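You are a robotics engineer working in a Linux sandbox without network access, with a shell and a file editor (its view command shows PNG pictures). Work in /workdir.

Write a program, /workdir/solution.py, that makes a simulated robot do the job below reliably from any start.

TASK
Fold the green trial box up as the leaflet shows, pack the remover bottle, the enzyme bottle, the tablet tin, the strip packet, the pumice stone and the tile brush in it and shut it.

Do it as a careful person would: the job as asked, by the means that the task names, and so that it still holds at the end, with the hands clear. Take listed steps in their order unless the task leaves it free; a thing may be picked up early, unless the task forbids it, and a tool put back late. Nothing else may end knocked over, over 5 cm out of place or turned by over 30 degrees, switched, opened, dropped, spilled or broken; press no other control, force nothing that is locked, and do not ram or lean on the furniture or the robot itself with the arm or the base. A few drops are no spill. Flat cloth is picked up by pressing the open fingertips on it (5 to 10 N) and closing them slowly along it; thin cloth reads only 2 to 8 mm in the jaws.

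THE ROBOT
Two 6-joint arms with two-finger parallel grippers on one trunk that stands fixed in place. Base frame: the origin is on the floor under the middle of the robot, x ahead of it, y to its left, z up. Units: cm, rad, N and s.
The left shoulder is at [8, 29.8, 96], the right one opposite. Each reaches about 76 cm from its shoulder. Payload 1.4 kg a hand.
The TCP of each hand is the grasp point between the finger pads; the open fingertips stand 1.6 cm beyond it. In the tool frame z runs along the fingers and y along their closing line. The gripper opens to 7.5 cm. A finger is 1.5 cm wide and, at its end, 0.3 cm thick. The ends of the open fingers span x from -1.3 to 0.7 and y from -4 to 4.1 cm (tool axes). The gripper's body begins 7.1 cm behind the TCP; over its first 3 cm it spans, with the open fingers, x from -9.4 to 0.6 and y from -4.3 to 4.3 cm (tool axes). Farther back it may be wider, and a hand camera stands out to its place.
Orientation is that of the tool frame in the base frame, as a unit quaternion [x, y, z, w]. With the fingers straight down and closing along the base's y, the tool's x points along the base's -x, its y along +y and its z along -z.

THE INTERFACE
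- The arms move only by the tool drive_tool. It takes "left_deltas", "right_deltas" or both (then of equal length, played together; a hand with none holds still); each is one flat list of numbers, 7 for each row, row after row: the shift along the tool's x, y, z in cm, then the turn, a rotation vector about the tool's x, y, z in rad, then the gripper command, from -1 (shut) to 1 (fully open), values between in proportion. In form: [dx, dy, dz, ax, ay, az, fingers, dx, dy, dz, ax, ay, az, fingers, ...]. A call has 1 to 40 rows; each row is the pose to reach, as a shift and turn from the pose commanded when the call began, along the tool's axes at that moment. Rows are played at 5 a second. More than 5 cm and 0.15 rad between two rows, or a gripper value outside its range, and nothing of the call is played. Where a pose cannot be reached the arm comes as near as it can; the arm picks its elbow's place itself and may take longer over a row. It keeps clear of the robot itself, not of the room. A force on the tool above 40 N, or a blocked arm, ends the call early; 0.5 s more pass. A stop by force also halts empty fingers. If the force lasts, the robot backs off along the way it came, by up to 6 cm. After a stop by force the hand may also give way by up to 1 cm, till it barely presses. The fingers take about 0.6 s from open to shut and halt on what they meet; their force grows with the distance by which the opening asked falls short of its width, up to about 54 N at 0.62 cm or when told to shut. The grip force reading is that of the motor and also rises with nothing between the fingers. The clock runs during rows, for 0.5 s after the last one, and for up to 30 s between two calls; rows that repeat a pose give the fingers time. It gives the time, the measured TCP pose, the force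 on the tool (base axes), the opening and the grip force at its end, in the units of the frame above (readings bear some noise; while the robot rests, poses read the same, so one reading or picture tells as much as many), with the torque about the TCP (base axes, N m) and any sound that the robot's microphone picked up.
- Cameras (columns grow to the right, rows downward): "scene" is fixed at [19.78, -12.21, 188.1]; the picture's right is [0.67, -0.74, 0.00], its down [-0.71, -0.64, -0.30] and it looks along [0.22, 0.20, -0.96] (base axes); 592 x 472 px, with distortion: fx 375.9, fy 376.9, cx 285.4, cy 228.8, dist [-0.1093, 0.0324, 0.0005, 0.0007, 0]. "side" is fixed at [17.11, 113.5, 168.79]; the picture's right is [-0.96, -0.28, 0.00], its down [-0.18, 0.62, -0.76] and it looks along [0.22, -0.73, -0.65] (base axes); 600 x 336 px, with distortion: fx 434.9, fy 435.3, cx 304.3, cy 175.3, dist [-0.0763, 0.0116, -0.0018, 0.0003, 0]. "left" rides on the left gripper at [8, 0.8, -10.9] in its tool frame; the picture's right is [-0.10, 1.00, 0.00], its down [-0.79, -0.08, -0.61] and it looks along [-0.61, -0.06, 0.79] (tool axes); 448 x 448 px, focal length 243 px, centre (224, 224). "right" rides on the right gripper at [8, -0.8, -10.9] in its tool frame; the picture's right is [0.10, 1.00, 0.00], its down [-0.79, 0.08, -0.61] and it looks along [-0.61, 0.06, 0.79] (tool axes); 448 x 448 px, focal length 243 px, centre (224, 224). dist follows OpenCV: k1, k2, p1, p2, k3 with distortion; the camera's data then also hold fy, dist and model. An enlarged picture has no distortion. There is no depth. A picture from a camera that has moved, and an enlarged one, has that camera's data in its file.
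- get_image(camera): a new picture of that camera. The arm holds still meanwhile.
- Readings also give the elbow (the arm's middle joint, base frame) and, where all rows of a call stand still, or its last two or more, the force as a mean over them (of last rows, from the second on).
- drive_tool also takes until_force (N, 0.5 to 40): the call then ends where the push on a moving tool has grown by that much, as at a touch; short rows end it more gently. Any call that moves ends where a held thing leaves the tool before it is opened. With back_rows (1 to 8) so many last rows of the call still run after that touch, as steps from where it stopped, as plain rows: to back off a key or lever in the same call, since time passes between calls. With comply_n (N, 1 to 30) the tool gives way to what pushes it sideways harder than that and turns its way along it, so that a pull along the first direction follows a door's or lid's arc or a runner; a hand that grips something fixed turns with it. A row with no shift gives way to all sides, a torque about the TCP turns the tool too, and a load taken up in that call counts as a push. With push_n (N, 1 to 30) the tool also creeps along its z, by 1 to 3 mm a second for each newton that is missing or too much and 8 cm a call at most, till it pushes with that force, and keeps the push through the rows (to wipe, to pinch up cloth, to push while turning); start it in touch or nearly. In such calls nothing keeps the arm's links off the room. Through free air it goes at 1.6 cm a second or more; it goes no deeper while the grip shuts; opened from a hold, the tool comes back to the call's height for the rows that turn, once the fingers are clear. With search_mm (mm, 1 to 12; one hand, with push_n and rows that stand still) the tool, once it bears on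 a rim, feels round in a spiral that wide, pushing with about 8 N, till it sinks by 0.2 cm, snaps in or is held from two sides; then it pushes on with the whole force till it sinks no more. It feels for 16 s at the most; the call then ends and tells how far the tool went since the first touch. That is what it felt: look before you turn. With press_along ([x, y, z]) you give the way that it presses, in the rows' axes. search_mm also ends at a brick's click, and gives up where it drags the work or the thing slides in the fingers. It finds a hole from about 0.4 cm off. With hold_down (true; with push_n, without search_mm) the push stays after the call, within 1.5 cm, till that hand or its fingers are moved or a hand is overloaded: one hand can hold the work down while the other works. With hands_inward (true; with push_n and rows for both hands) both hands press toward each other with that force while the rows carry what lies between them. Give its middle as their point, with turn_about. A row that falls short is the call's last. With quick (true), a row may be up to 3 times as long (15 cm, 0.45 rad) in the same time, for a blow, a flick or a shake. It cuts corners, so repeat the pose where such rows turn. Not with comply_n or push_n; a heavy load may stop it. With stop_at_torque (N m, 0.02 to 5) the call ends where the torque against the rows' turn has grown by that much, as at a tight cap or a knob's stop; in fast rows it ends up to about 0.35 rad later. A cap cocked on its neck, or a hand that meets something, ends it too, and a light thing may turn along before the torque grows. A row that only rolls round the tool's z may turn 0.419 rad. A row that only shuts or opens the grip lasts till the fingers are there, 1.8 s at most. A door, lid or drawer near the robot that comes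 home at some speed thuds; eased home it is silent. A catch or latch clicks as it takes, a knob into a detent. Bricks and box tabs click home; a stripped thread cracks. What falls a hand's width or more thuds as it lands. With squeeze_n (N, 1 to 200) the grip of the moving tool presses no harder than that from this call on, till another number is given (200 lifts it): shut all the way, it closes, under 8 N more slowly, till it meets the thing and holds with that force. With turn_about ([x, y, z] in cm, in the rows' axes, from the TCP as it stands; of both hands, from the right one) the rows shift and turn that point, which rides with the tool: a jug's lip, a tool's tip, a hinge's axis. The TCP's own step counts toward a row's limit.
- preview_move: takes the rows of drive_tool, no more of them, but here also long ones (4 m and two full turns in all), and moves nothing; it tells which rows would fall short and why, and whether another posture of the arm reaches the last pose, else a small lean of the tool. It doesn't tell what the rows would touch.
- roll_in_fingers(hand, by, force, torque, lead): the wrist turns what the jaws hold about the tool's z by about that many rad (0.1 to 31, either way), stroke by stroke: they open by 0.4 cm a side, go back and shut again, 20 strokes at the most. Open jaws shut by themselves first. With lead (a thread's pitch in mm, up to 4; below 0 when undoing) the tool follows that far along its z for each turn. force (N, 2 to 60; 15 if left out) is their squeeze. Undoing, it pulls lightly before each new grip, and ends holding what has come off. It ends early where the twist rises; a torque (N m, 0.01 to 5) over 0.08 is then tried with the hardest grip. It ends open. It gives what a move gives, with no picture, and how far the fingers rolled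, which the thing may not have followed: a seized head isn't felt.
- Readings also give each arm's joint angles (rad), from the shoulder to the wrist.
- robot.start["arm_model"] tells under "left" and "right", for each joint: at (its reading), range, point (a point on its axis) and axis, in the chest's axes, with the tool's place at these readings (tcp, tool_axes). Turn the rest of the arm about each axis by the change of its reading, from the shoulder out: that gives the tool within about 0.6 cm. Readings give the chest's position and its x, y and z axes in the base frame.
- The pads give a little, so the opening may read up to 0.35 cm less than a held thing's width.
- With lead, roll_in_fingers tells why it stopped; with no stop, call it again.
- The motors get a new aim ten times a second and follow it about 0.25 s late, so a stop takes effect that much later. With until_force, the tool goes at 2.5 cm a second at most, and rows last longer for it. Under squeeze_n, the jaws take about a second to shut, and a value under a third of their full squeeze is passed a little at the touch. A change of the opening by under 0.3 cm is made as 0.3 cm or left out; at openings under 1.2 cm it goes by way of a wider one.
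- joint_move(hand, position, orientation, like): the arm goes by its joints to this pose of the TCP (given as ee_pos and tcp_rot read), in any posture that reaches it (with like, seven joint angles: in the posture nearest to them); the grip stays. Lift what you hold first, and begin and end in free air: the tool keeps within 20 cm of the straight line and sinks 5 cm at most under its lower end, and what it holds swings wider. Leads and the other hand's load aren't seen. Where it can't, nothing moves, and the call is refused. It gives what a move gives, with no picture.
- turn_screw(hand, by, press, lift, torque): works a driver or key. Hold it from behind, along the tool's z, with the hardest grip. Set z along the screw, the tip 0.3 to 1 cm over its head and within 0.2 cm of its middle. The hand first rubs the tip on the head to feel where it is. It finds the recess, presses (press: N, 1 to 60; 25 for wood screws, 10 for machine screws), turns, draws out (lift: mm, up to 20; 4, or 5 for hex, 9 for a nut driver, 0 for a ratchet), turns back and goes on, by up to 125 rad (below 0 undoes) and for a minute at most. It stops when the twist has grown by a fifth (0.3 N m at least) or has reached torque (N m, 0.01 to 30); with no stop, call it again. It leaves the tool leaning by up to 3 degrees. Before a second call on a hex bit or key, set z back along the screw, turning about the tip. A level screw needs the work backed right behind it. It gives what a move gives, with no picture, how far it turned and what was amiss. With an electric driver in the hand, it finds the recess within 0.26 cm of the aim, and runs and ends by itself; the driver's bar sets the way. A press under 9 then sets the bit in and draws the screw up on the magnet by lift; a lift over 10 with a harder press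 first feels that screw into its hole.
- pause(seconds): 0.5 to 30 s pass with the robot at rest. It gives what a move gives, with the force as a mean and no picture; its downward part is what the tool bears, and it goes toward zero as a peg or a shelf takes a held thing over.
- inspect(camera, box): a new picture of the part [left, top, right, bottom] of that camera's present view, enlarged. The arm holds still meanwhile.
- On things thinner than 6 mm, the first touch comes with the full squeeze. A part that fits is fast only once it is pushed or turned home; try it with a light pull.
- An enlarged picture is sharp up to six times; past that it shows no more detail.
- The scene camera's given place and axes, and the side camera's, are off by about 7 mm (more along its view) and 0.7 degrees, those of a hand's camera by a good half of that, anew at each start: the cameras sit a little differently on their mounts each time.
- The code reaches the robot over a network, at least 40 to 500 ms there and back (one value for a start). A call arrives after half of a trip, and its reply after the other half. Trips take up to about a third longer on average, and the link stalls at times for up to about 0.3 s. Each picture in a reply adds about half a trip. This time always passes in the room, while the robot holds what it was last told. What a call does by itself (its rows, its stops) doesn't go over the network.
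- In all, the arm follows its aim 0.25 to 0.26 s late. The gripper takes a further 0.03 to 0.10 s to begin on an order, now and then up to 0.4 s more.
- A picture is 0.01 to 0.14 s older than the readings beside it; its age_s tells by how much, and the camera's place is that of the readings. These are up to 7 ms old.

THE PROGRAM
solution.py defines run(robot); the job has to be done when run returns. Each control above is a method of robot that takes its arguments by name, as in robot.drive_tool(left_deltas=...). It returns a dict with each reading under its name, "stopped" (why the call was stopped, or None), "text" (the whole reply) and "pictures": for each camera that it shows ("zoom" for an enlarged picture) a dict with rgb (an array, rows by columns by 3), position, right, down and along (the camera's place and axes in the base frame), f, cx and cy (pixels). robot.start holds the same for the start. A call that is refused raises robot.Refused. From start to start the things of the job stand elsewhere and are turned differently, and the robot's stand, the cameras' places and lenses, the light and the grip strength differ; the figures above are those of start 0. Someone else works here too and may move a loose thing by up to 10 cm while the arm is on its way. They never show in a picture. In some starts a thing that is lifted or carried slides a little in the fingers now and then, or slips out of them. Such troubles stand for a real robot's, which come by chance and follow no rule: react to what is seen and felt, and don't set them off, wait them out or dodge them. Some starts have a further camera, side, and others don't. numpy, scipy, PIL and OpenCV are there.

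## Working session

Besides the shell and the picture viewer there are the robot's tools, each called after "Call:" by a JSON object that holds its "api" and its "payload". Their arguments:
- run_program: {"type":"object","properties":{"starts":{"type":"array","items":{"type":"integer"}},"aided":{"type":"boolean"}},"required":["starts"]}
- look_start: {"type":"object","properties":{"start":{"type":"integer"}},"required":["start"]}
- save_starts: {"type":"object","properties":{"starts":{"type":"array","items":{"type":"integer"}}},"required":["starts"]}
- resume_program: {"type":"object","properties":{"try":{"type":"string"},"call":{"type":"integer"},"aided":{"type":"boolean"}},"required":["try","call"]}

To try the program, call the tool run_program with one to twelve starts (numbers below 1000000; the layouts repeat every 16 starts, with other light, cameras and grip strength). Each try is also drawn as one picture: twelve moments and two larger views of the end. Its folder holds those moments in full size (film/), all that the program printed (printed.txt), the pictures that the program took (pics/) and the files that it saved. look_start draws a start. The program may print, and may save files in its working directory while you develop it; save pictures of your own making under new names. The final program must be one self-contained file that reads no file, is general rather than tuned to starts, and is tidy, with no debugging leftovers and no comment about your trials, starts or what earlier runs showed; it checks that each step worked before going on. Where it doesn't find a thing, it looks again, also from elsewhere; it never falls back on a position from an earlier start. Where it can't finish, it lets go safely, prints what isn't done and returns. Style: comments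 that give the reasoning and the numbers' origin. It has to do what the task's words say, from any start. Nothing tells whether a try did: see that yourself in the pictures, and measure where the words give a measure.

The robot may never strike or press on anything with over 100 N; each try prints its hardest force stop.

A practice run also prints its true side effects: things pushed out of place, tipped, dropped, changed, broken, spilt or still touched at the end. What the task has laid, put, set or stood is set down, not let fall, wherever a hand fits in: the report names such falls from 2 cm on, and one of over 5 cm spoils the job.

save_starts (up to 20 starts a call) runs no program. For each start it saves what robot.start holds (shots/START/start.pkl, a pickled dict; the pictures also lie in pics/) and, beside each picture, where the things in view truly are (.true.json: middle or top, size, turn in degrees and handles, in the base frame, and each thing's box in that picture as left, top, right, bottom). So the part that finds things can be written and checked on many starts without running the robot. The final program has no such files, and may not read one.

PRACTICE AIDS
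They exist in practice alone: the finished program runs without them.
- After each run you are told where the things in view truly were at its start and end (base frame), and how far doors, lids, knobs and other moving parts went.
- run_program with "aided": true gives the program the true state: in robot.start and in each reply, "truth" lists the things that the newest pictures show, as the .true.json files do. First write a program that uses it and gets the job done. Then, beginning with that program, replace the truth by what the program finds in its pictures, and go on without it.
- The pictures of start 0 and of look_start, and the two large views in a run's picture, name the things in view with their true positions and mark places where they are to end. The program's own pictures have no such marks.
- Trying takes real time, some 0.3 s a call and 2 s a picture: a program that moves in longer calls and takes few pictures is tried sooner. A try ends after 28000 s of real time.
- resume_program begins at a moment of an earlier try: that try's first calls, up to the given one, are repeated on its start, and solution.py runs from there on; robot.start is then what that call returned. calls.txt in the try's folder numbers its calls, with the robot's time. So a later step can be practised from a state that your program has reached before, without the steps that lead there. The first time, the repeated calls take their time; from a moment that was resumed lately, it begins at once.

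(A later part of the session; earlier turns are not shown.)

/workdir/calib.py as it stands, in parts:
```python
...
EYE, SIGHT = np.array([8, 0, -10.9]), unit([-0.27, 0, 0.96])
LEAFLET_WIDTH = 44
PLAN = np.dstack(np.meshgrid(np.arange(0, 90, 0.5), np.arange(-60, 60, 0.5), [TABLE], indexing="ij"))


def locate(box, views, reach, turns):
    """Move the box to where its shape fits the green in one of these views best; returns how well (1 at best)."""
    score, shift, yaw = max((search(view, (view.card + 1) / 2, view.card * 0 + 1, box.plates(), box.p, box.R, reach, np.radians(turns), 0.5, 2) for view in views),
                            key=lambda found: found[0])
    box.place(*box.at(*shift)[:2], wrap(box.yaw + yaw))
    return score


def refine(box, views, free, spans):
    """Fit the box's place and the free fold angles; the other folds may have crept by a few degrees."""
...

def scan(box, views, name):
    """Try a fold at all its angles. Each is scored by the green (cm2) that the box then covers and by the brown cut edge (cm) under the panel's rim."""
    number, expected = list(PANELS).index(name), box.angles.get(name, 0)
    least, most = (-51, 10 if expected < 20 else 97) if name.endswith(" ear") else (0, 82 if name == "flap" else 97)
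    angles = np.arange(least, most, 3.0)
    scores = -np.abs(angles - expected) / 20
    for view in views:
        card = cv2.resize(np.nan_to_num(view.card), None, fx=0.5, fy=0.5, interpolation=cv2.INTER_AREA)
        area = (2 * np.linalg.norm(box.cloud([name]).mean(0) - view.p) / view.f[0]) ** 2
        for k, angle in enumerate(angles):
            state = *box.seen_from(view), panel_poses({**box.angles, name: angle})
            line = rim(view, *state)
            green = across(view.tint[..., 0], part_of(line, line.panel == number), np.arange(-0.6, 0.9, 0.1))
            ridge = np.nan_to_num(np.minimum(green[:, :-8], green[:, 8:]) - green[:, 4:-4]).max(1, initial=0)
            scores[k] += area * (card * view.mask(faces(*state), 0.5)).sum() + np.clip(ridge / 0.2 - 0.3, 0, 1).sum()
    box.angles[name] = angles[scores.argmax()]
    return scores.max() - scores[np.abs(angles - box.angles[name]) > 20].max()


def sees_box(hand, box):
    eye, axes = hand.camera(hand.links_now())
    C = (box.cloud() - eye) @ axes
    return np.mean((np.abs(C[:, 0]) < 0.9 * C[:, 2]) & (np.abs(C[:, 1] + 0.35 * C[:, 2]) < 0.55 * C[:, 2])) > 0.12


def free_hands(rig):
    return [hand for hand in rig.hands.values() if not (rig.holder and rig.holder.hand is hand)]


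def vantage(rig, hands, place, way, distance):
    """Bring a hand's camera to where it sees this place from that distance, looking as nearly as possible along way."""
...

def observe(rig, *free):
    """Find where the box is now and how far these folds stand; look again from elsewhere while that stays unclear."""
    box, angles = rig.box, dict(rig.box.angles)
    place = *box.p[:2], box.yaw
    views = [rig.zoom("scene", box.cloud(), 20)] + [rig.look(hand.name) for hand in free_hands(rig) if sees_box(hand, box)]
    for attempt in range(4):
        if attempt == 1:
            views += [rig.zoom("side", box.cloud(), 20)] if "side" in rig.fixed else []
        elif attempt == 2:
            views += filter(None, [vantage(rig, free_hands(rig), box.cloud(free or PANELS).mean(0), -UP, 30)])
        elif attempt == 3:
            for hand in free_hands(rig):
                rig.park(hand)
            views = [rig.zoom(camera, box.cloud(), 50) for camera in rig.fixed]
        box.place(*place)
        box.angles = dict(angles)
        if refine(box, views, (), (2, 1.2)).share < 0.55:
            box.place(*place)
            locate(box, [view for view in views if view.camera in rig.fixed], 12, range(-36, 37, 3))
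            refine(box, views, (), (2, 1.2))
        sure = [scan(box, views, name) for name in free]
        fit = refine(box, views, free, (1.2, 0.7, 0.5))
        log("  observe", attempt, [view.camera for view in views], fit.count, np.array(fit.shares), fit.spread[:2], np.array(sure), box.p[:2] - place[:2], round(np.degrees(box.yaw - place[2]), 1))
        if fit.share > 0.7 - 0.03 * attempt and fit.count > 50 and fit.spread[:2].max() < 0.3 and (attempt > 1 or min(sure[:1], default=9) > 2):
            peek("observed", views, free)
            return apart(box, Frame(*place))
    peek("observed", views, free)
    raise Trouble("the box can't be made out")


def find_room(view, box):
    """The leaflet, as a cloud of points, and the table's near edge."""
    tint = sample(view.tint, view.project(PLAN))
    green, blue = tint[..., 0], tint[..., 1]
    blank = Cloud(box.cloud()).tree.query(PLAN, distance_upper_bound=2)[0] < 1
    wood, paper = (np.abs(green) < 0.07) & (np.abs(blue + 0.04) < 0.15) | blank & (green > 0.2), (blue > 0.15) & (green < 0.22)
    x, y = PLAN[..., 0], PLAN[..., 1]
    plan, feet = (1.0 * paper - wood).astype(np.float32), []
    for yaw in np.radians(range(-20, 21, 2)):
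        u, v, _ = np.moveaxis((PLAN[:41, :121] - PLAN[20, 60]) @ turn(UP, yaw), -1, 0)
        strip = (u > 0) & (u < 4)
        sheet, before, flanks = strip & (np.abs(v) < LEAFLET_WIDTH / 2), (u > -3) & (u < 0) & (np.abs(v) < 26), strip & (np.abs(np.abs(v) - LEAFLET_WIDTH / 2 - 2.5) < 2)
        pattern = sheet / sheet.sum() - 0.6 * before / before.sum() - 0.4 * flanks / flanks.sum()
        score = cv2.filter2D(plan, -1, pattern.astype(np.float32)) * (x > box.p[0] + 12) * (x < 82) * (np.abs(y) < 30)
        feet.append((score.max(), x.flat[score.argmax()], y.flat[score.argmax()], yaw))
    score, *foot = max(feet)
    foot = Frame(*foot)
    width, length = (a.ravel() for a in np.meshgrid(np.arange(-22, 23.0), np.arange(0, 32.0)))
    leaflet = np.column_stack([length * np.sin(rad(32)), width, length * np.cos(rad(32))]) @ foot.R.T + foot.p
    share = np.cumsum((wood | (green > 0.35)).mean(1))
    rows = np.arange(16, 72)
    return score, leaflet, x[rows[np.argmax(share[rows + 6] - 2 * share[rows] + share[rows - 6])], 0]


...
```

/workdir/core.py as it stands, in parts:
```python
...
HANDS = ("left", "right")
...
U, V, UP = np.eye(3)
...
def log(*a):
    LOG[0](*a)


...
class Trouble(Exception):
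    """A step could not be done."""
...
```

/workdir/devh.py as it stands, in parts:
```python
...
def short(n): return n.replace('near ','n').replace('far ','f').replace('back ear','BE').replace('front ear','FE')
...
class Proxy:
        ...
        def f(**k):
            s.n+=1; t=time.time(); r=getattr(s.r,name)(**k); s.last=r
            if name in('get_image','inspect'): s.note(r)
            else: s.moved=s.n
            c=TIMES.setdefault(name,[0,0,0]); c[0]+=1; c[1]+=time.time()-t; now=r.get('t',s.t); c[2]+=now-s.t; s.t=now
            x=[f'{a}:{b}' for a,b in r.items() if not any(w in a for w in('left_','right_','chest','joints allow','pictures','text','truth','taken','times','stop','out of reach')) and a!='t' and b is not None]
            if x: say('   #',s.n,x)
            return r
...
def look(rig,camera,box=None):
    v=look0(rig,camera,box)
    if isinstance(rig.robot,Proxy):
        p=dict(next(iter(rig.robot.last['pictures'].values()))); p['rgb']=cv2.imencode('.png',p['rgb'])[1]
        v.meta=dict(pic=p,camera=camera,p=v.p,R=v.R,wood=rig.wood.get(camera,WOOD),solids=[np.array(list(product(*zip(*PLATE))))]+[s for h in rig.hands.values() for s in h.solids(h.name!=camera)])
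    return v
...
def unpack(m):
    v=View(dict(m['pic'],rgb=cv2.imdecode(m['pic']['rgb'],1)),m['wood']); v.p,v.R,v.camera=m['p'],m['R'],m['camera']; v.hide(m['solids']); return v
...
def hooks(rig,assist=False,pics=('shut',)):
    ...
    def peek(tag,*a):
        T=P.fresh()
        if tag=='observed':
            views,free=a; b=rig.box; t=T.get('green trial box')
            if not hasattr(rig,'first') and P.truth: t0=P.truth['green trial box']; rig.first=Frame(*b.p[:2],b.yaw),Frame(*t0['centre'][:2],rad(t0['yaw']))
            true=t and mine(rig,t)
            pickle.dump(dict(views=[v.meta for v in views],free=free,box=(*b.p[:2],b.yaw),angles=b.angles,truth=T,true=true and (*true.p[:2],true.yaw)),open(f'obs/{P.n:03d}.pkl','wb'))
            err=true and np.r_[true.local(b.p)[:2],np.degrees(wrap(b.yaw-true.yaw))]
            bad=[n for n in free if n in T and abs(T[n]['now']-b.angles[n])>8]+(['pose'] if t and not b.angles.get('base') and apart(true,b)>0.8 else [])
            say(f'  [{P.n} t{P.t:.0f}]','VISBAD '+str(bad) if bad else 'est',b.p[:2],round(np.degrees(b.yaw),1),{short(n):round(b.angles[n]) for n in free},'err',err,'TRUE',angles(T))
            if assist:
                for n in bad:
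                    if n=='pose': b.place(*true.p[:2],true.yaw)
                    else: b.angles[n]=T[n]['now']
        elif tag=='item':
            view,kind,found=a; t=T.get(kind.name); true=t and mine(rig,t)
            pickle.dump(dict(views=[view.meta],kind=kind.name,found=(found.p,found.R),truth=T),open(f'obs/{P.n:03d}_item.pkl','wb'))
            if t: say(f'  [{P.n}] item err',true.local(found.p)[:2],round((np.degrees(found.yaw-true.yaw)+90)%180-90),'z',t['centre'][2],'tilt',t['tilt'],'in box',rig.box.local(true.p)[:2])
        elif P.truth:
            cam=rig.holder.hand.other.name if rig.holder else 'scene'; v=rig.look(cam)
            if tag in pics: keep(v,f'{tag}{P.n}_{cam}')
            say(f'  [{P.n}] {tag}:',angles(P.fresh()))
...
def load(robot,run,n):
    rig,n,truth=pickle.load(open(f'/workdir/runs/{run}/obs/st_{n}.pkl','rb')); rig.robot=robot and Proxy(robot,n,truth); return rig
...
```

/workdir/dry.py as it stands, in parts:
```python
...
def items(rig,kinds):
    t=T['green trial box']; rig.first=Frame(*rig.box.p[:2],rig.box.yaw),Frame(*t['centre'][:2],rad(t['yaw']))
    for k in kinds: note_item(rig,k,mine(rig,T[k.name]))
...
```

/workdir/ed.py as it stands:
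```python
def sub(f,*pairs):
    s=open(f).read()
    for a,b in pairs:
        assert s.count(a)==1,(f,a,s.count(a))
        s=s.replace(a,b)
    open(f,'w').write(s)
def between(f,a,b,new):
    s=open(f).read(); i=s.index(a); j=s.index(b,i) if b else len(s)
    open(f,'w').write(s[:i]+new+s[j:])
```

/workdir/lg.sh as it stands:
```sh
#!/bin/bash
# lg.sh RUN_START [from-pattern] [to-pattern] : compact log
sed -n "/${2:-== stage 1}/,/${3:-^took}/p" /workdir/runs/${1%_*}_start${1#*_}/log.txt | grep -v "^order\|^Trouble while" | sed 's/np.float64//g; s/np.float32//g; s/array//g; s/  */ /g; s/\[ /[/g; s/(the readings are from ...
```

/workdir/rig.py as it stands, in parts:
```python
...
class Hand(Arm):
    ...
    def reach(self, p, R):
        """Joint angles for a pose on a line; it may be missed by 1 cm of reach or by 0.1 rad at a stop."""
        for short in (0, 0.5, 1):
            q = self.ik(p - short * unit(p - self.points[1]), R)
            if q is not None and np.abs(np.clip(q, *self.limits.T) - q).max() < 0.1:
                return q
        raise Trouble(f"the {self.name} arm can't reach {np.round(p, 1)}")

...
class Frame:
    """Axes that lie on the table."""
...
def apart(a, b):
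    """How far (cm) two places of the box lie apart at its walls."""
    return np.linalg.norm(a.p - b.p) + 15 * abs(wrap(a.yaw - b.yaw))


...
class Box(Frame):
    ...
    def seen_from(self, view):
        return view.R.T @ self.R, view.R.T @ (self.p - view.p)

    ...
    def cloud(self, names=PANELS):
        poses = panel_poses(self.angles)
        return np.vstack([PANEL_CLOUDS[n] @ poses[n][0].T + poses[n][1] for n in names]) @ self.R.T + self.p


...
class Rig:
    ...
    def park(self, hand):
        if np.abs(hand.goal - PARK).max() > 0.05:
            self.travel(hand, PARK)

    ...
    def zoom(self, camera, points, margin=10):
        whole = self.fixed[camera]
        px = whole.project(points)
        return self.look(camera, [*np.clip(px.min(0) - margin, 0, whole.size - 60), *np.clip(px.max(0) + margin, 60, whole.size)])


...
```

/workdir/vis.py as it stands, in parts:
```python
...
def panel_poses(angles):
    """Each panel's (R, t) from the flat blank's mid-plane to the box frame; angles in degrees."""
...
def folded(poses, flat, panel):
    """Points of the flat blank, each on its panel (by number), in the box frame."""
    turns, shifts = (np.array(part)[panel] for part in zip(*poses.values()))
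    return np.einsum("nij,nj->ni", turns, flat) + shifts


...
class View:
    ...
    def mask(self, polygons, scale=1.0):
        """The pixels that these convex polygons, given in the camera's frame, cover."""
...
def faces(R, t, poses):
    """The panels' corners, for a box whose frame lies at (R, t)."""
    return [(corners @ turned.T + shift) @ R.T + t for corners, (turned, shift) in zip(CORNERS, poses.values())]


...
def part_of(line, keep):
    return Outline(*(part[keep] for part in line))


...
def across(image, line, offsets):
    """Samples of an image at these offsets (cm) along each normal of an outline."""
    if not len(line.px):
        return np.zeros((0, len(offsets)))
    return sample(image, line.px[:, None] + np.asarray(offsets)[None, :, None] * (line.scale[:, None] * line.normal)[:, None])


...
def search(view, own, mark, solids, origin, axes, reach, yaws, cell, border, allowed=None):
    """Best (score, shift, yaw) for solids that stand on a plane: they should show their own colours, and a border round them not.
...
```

```bash
cd /workdir && cat ed.py && cp calib.py /tmp/calib_old.py && python - <<'E'
from ed import *
between('calib.py','def scan(','def sees_box','''def scan(box, views, name, reach):
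    """Try a fold at all angles within reach. Each is scored by the green (cm2) that the box then covers and by the brown cut edge (cm) under the panel's rim."""
    number, expected = list(PANELS).index(name), box.angles.get(name, 0)
    angles = np.arange(-51 if name.endswith(" ear") else 0, 82 if name == "flap" else 97, 3.0)
    angles = angles[np.abs(angles - expected) < reach]
    scores = -np.minimum(np.abs(angles - expected) / 20, 1.5)
    for view in views:
        card = cv2.resize(np.nan_to_num(view.card), None, fx=0.5, fy=0.5, interpolation=cv2.INTER_AREA)
        area = (2 * np.linalg.norm(box.cloud([name]).mean(0) - view.p) / view.f[0]) ** 2
        for k, angle in enumerate(angles):
            state = *box.seen_from(view), panel_poses({**box.angles, name: angle})
            line = rim(view, *state)
            line = part_of(line, (line.panel == number) & (folded(state[2], line.flat, line.panel)[:, 2] > 1.5))
            green = across(view.tint[..., 0], line, np.arange(-0.6, 0.9, 0.1))
            ridge = np.nan_to_num(np.minimum(green[:, :-8], green[:, 8:]) - green[:, 4:-4]).max(1, initial=0)
            scores[k] += area * (card * view.mask(faces(*state), 0.5)).sum() + np.clip(ridge / 0.2 - 0.3, 0, 1).sum()
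    box.angles[name] = angles[scores.argmax()]
    return scores.max() - scores[np.abs(angles - box.angles[name]) > 20].max(initial=-np.inf)


def settle(box, views):
    """Fit the box's place, with a search if it isn't about where it was; returns how much of its outline then fits."""
    place = *box.p[:2], box.yaw
    fit = refine(box, views, (), (2, 1.2))
    if fit.share < 0.55 or fit.count < 20:
        box.place(*place)
        locate(box, [view for view in views if view.camera in rig_fixed(views)], 12, range(-36, 37, 3))
        fit = refine(box, views, (), (2, 1.2))
    return fit.share * fit.count / (fit.count + 20)


def make_out(box, views, free):
    """Fit the box to these views. The first free fold may stand anyhow, and how surely it does is returned too; the others are near where they were."""
    states = [Box(*box.p[:2], box.yaw, {**box.angles, **state}) for state in ({}, *(LID_STATES if "lid" in free else ()))]
    best = max(states, key=lambda state: settle(state, views))
    box.place(*best.p[:2], best.yaw)
    box.angles = best.angles
    sure = {name: scan(box, views, name, 180 if name == free[0] else 25) for name in PANELS if name in free}
    return refine(box, views, free, (1.2, 0.7, 0.5)), sure[free[0]] if free else np.inf


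''')
sub('calib.py','if view.camera in rig_fixed(views)]','if view.camera not in HANDS]')
between('calib.py','def observe(','def find_room','''def observe(rig, *free, way=None):
    """Find where the box is now and how far these folds stand, if so wished from a hand that looks along way; look again from elsewhere while that stays unclear."""
    box, angles = rig.box, dict(rig.box.angles)
    place, middle = (*box.p[:2], box.yaw), box.cloud(free[:1] or PANELS).mean(0)
    views = [rig.zoom("scene", box.cloud(), 20)] + [rig.look(hand.name) for hand in free_hands(rig) if sees_box(hand, box)]
    views += filter(None, [way is not None and vantage(rig, free_hands(rig), middle, way, 28)])
    for attempt in range(4):
        if attempt == 1:
            views += [rig.zoom("side", box.cloud(), 20)] if "side" in rig.fixed else []
        elif attempt == 2:
            views += filter(None, [vantage(rig, free_hands(rig), middle, -UP, 30)])
        elif attempt == 3:
            for hand in free_hands(rig):
                rig.park(hand)
            views = [rig.zoom(camera, box.cloud(), 50) for camera in rig.fixed]
        box.place(*place)
        box.angles = dict(angles)
        fit, sure = make_out(box, views, free)
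        log("  observe", attempt, [view.camera for view in views], fit.count, np.array(fit.shares), fit.spread[:2], round(sure, 1), box.p[:2] - place[:2], round(np.degrees(box.yaw - place[2]), 1))
        if fit.share > 0.7 - 0.03 * attempt and fit.count > 50 and fit.spread[:2].max() < 0.3 and (attempt > 1 or sure > 2):
            peek("observed", views, free, place, angles)
            return apart(box, Frame(*place))
    peek("observed", views, free, place, angles)
    box.place(*place)
    box.angles = angles
    raise Trouble("the box can't be made out")


''')
sub('calib.py','LEAFLET_WIDTH = 44\n','LEAFLET_WIDTH = 44\nLID_STATES = [{"back": 90, "lid": 92}, {"back": 90, "lid": 48}, {"back": 65, "lid": 30}, {"back": 44, "lid": 17}]\n')
sub('devh.py',"views,free=a;","views,free,place,before=a;")
sub('devh.py',"free=free,box=","free=free,before=(place,before),box=")
E
cat > reg.py <<'E'
"""reg.py RUN pattern : replay saved observations whose first free fold matches"""
import sys,os,glob; os.chdir('/tmp'); sys.path.insert(0,'/workdir')
from devh import *
from multiprocessing import Pool
def one(f):
    d=pickle.load(open(f,'rb')); free=tuple(d.get('free') or ())
    if not free or not re.search(sys.argv[2],free[0]) : return
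    T={k:x['now'] for k,x in d['truth'].items() if 'now' in x}; views=[unpack(m) for m in d['views']]; name=free[0]; out=[]
    if name.endswith('ear'):
        free=(name,name.split()[0]); priors=[{name:84},{name:-30}]
    elif 'lid' in free: priors=[{'back':90,'lid':58}]
    else: priors=[{}]
    for pr in priors:
        b=Box(*d['box'],{**d['angles'],**pr}); fit,sure=make_out(b,views,free)
        out.append('%s sure %4.1f sh %.2f n%3d'%([round(b.angles[n]) for n in free],sure,fit.share,fit.count)+(' e%.1f'%apart(b,Frame(*d['true'])) if d['true'] else ''))
    return '%-12s %-4s T%s old %d | '%(f.split('/')[3][9:]+':'+f[-7:-4],short(name),[round(T[n]) if n in T else None for n in free],d['angles'][name])+' | '.join(out), name,T.get(name),d['angles'][name]
if __name__=='__main__':
    fs=sorted(f for f in glob.glob(f'/workdir/runs/{sys.argv[1]}_start*/obs/[0-9]*.pkl') if 'item' not in f)
    with Pool(2) as p: R=[r for r in p.map(one,fs,8) if r]
    pickle.dump(R,open('/tmp/reg.pkl','wb')); open('/tmp/reg.txt','w').write('\n'.join(r[0] for r in R)+'\n')
E
export OMP_NUM_THREADS=1 OPENBLAS_NUM_THREADS=1; time python reg.py 067 'ear$'; wc -l /tmp/reg.txt; python - <<'E'
import re
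bad=0;low=0;n=0
for l in open('/tmp/reg.txt'):
    t=re.search(r'T\[(\S+), (\S+)\] old (\S+)',l); T=int(t[1]) if t[1]!='None' else int(t[3])
    es=re.findall(r'\[(-?\d+), (-?\d+)\] sure\s+(\S+)',l); n+=1
    a,s,sure=es[0]
    if abs(int(a)-T)>12 or float(sure)<2 or abs(int(es[1][0])-T)>12: print(l.rstrip()[:130])
print(n)
E
```

```text
def sub(f,*pairs):
    s=open(f).read()
    for a,b in pairs:
        assert s.count(a)==1,(f,a,s.count(a))
        s=s.replace(a,b)
    open(f,'w').write(s)
def between(f,a,b,new):
    s=open(f).read(); i=s.index(a); j=s.index(b,i) if b else len(s)
    open(f,'w').write(s[:i]+new+s[j:])Traceback (most recent call last):
  File "<stdin>", line 44, in <module>
  File "/workdir/ed.py", line 3, in sub
    for a,b in pairs:
        ^^^
ValueError: too many values to unpack (expected 2)
multiprocessing.pool.RemoteTraceback: 
"""
Traceback (most recent call last):
  File "/workdir/reg.py", line 14, in one
    b=Box(*d['box'],{**d['angles'],**pr}); fit,sure=make_out(b,views,free)
                                                    ~~~~~~~~^^^^^^^^^^^^^^
  File "/workdir/calib.py", line 66, in make_out
    best = max(states, key=lambda state: settle(state, views))
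  File "/workdir/calib.py", line 66, in <lambda>
    best = max(states, key=lambda state: settle(state, views))
                                         ~~~~~~^^^^^^^^^^^^^^
  File "/workdir/calib.py", line 58, in settle
    locate(box, [view for view in views if view.camera in rig_fixed(views)], 12, range(-36, 37, 3))
                                                          ^^^^^^^^^
NameError: name 'rig_fixed' is not defined
"""

The above exception was the direct cause of the following exception:

Traceback (most recent call last):
  File "/workdir/reg.py", line 19, in <module>
    with Pool(2) as p: R=[r for r in p.map(one,fs,8) if r]
                                     ~~~~~^^^^^^^^^^
NameError: name 'rig_fixed' is not defined

real	0m44.572s
user	1m23.186s
sys	0m0.769s
wc: /tmp/reg.txt: No such file or directory
Traceback (most recent call last):
  File "<stdin>", line 3, in <module>
FileNotFoundError: [Errno 2] No such file or directory: '/tmp/reg.txt'
```

```bash
cd /workdir && python - <<'E'
from ed import *
sub('calib.py',('if view.camera in rig_fixed(views)]','if view.camera not in HANDS]'))
between('calib.py','def observe(','def find_room','''def observe(rig, *free, way=None):
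    """Find where the box is now and how far these folds stand, if so wished from a hand that looks along way; look again from elsewhere while that stays unclear."""
    box, angles = rig.box, dict(rig.box.angles)
    place, middle = (*box.p[:2], box.yaw), box.cloud(free[:1] or PANELS).mean(0)
    views = [rig.zoom("scene", box.cloud(), 20)] + [rig.look(hand.name) for hand in free_hands(rig) if sees_box(hand, box)]
    views += filter(None, [way is not None and vantage(rig, free_hands(rig), middle, way, 28)])
    for attempt in range(4):
        if attempt == 1:
            views += [rig.zoom("side", box.cloud(), 20)] if "side" in rig.fixed else []
        elif attempt == 2:
            views += filter(None, [vantage(rig, free_hands(rig), middle, -UP, 30)])
        elif attempt == 3:
            for hand in free_hands(rig):
                rig.park(hand)
            views = [rig.zoom(camera, box.cloud(), 50) for camera in rig.fixed]
        box.place(*place)
        box.angles = dict(angles)
        fit, sure = make_out(box, views, free)
        log("  observe", attempt, [view.camera for view in views], fit.count, np.array(fit.shares), fit.spread[:2], round(sure, 1), box.p[:2] - place[:2], round(np.degrees(box.yaw - place[2]), 1))
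        if fit.share > 0.7 - 0.03 * attempt and fit.count > 50 and fit.spread[:2].max() < 0.3 and (attempt > 1 or sure > 2):
            peek("observed", views, free, place, angles)
            return apart(box, Frame(*place))
    peek("observed", views, free, place, angles)
    box.place(*place)
    box.angles = angles
    raise Trouble("the box can't be made out")


''')
sub('calib.py',('LEAFLET_WIDTH = 44\n','LEAFLET_WIDTH = 44\nLID_STATES = [{"back": 90, "lid": 92}, {"back": 90, "lid": 48}, {"back": 65, "lid": 30}, {"back": 44, "lid": 17}]\n'))
sub('devh.py',("views,free=a;","views,free,place,before=a;"),("free=free,box=","free=free,before=(place,before),box="))
E
cat > regear.py <<'E'
import re
n=0
for l in open('/tmp/reg.txt'):
    t=re.search(r'T\[(\S+), (\S+)\] old (\S+)',l); T=int(t[1]) if t[1]!='None' else int(t[3])
    es=re.findall(r'\[(-?\d+), (-?\d+)\] sure\s+(\S+)',l); n+=1
    a,s,sure=es[0]
    if abs(int(a)-T)>12 or float(sure)<2 or abs(int(es[1][0])-T)>12: print(re.sub(r' sh \S+ n *\d+( e\S+)?','',l.rstrip()))
print(n)
E
export OMP_NUM_THREADS=1 OPENBLAS_NUM_THREADS=1; time python reg.py 067 'ear$' 2>&1 | tail -3; python regear.py
```

```text
10:142       near T[0, 0] old 4 | [8, 8] sure 19.3 | [27, 27] sure  7.7
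10:156       near T[0, 0] old 0 | [0, 0] sure 13.9 | [35, 35] sure  0.8
10:165       near T[0, 0] old 0 | [0, 0] sure 16.3 | [30, 30] sure  0.5
10:172       near T[0, 0] old 1 | [6, 6] sure 16.9 | [26, 26] sure 12.8
10:179       near T[0, 0] old 0 | [0, 0] sure 17.8 | [24, 24] sure  3.3
10:198       near T[0, 0] old 3 | [6, 6] sure 16.9 | [24, 24] sure  8.7
10:205       near T[0, 0] old 0 | [0, 0] sure 14.3 | [32, 32] sure  7.6
10:212       near T[0, 0] old 0 | [0, 0] sure 13.9 | [24, 24] sure  5.5
10:221       near T[0, 0] old 0 | [0, 0] sure 14.7 | [34, 34] sure  0.3
10:228       near T[0, 0] old 1 | [5, 5] sure 20.5 | [25, 25] sure  3.8
10:235       near T[0, 0] old 0 | [0, 0] sure 15.9 | [20, 20] sure  4.2
10:252       near T[0, 0] old 2 | [7, 7] sure 20.1 | [23, 23] sure 10.9
10:261       near T[0, 0] old 1 | [4, 4] sure 21.0 | [21, 21] sure  1.0
10:268       near T[0, 0] old 0 | [0, 0] sure 16.5 | [20, 20] sure  3.5
10:276       near T[0, 0] old 0 | [0, 0] sure 17.1 | [20, 20] sure  3.3
10:293       near T[0, 0] old 0 | [0, 0] sure 18.5 | [24, 24] sure  6.3
10:310       near T[0, 0] old 6 | [9, 9] sure 19.8 | [24, 24] sure  9.4
10:326       near T[0, 0] old 1 | [1, 1] sure 12.7 | [22, 22] sure  5.8
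10:335       near T[0, 0] old 0 | [0, 0] sure 20.8 | [14, 14] sure 23.7
10:353       near T[0, 0] old 0 | [0, 0] sure 18.0 | [14, 14] sure 17.5
10:388       near T[0, 0] old 0 | [0, 0] sure 18.7 | [15, 15] sure 25.7
10:411       near T[0, 0] old 0 | [0, 0] sure 17.6 | [19, 19] sure  4.1
11:187       fFE  T[-35, 83] old -1 | [-36, 83] sure  1.8 | [-36, 83] sure  2.5
12:162       fBE  T[-33, 94] old 1 | [2, 94] sure  0.2 | [2, 94] sure  1.7
12:176       fBE  T[-34, 88] old -10 | [84, 89] sure  1.1 | [-13, 90] sure  0.0
12:198       fFE  T[-36, 82] old -9 | [96, 83] sure  6.6 | [93, 83] sure  3.8
14:135       near T[14, 14] old 13 | [96, 96] sure 61.7 | [14, 14] sure 65.8
2:179        fBE  T[-38, 90] old -11 | [84, 89] sure  0.6 | [-29, 89] sure  1.7
2:200        fFE  T[-30, 81] old 2 | [84, 79] sure  0.7 | [66, 79] sure  0.3
3:201        fFE  T[-13, 78] old 1 | [96, 79] sure  1.1 | [96, 79] sure  0.1
5:210        fFE  T[-13, 79] old -12 | [87, 82] sure  2.0 | [-13, 82] sure  1.1
6:142        near T[0, 0] old 0 | [0, 0] sure  9.3 | [32, 32] sure 13.8
6:151        near T[13, 13] old 14 | [13, 13] sure 32.0 | [26, 26] sure 29.9
6:212        nBE  T[83, None] old 86 | [96, 86] sure  3.8 | [96, 86] sure  3.9
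6:218        fFE  T[-25, 87] old 0 | [-25, 86] sure  0.1 | [-25, 86] sure  1.5
8:101        near T[14, 14] old 16 | [15, 15] sure 27.2 | [32, 32] sure 15.6
8:202        fFE  T[-41, 83] old -7 | [85, 81] sure  0.2 | [-31, 81] sure  3.6
8:208        fFE  T[-40, None] old 96 | [96, 81] sure  1.0 | [-39, 81] sure  2.7
9:119        near T[0, 0] old 0 | [1, 1] sure  3.2 | [32, 32] sure  0.3
9:335        fFE  T[None, 85] old 2 | [93, 85] sure  6.4 | [93, 85] sure  6.1
9:343        fFE  T[-42, None] old 83 | [-40, 84] sure  1.6 | [-40, 84] sure  4.0
171
real	0m43.888s
user	1m21.870s
sys	0m0.708s
```

```bash
cd /workdir && W=210 ./lg.sh 067_4 "== stage 4" "== stage 5" | grep -v "^ observe\|^PLAN\|realign" | sed 's/err \[[^]]*\]//; s/.[BF]E=[-0-9]*//g; s/  */ /g'; for s in 2 3 5 6 11 12 14; do echo -n "$s: "; W=210 ./lg.sh 067_$s "== stage 4" "== stage 5" | grep "^ shut\|^ drag\|^ pressed\|TROUB" | tr '\n' ' '; echo; done; grep -h "STOP\|TROUBLE" runs/067_start{2,3,5,6,11,14}/log.txt | grep -v "left the tool" | sed 's/np.float64//g; s/array//g' | cut -c1-200
```

```text
STEP == stage 4 @302 t757 16:07
STEP roll the inner wall over @302 t757 16:07
 hold left [0. 7.5 0. ] [-0.76 0.57 -0.18] [-1.83 2.52 21.19]
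 [308 t771] est [38.67 -1.56] 4.2 {} TRUE far=88 front=48 near=89 
STOP stopped in row 40 (right hand): the held thing left the tool [] [('left', ([-3. , 4.65, 25.4 ]), (4.3), (2.9)), ('right', ([-2.3, -5.7, 6.1]), (4.3), (11.2))]
 shut [-0.07 -8.53 2.72] 1.12 [-0.3 -4.9 5.7] 0
 [311] shut: back=4 front=90 inner=110 top=70
 # 312 ['heard:click, click']
STOP stopped in row 6 (right hand): the force on the tool passed its limit at 40 N [] [('left', ([-3.2, 3.9, 9.1]), (4.5), (2.9)), ('right', ([0.4, 0.5, 3.9]), (4.5), (11.3))]
TROUBLE stopped in row 6 (right hand): the force on the tool passed its limit at 40 N 
 [319 t804] est [38.78 -1.6 ] 4.5 {'front': 96} TRUE 
STEP == stage 5 @319 t804 16:08
2:  shut [-0.14 -8.77 2.46] 1.22 [-2.1 -5.3 5.5] 0  drag [0.07 -9.01 0.46] 1.75 [0.6 0.42 8.49] 2  pressed [-0.02 -8.56 5.38] [-0.51 -0.48 18.83] 2 
3:  shut [-0.32 -9.34 2.4 ] 1.52 [-2.22 -5.38 4.51] 0  drag [-0.41 -9.44 1.26] 1.74 [1.19 0.43 10.75] 2  pressed [-0.49 -8.24 2.28] [0.01 2.42 3.55] 2 
5:  shut [-0.2 -8.71 2.16] 1.22 [-1.73 -4.74 3.99] 0  drag [0. -8.87 0.18] 1.73 [1.38 1.41 7.81] 2  pressed [-0.12 -8.61 5.24] [0.5 -0.09 17.7 ] 2 
6:  shut [-0.09 -8.78 2. ] 1.45 [1.5 -3.2 1.3] 0  drag [0.1 -8.87 0.47] 1.75 [1.81 0.65 7.86] 2  pressed [-0.18 -8.54 5.34] [0.66 1.12 18.79] 2 
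11:  shut [-0.23 -8.64 2.65] 1.06 [-3.12 -6.07 6.84] 0  drag [-0.18 -8.97 0.9 ] 1.75 [0.8 -0.32 9.48] 0  pressed [-0.4 -8.53 5.68] [0.47 0.45 20.22] 2 
12:  shut [-0.27 -8.57 2.47] 1.15 [-2. -4.1 3.9] 0  drag [-0.05 -8.85 0.34] 1.74 [1.84 0.43 7.44] 2  pressed [-0.22 -8.63 5.25] [0.52 -0.24 17.52] 2 
14:  shut [-0.33 -8.85 1.7 ] 1.47 [-1.61 -3.69 1.88] 2  drag [-0.3 -8.86 0.71] 1.66 [0.85 0.64 7.71] 2  pressed [-0.56 -8.67 5.15] [0.7 0.08 19.79] 2 
TROUBLE the finger didn't get under the front
TROUBLE the box can't be made out
STOP None ['right hand out of reach, approached as far as the arm can: row 13 (row 13: the arm would meet the other arm; short by 1.0 cm and 0.035 rad)'] [('left', ([ 5.7,  0.6, 25. ]), (4.2), (5.1)),
STOP None ['right hand out of reach, approached as far as the arm can: row 13 (row 13: the arm would meet the other arm; short by 0.4 cm and 0.0 rad)'] [('left', ([ 7.3, -1.4, 24.6]), (5.0), (5.1)), (
STOP None ['right hand out of reach, approached as far as the arm can: row 1 (row 1: the arm would meet the other arm; short by 2.0 cm and 0.052 rad)'] [('left', ([ 8. , -0.9, 24.6]), (4.2), (5.1)), (
TROUBLE a pose was out of reach
TROUBLE the finger didn't get under the front
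STOP stopped in row 6 (right hand): the force on the tool passed its limit at 40 N (the readings are from after the stop); the commanded pose is now the measured one [] [('left', ([0.3, 0.5, 7.5]), (7
TROUBLE stopped in row 6 (right hand): the force on the tool passed its limit at 40 N (the readings are from after the stop); the commanded pose is now the measured one
TROUBLE the finger didn't get under the front
TROUBLE the finger didn't get under the front
TROUBLE the finger didn't get under the front
TROUBLE the finger didn't get under the front
TROUBLE the finger didn't get under the front
TROUBLE the box can't be made out
TROUBLE the finger didn't get under the front
```

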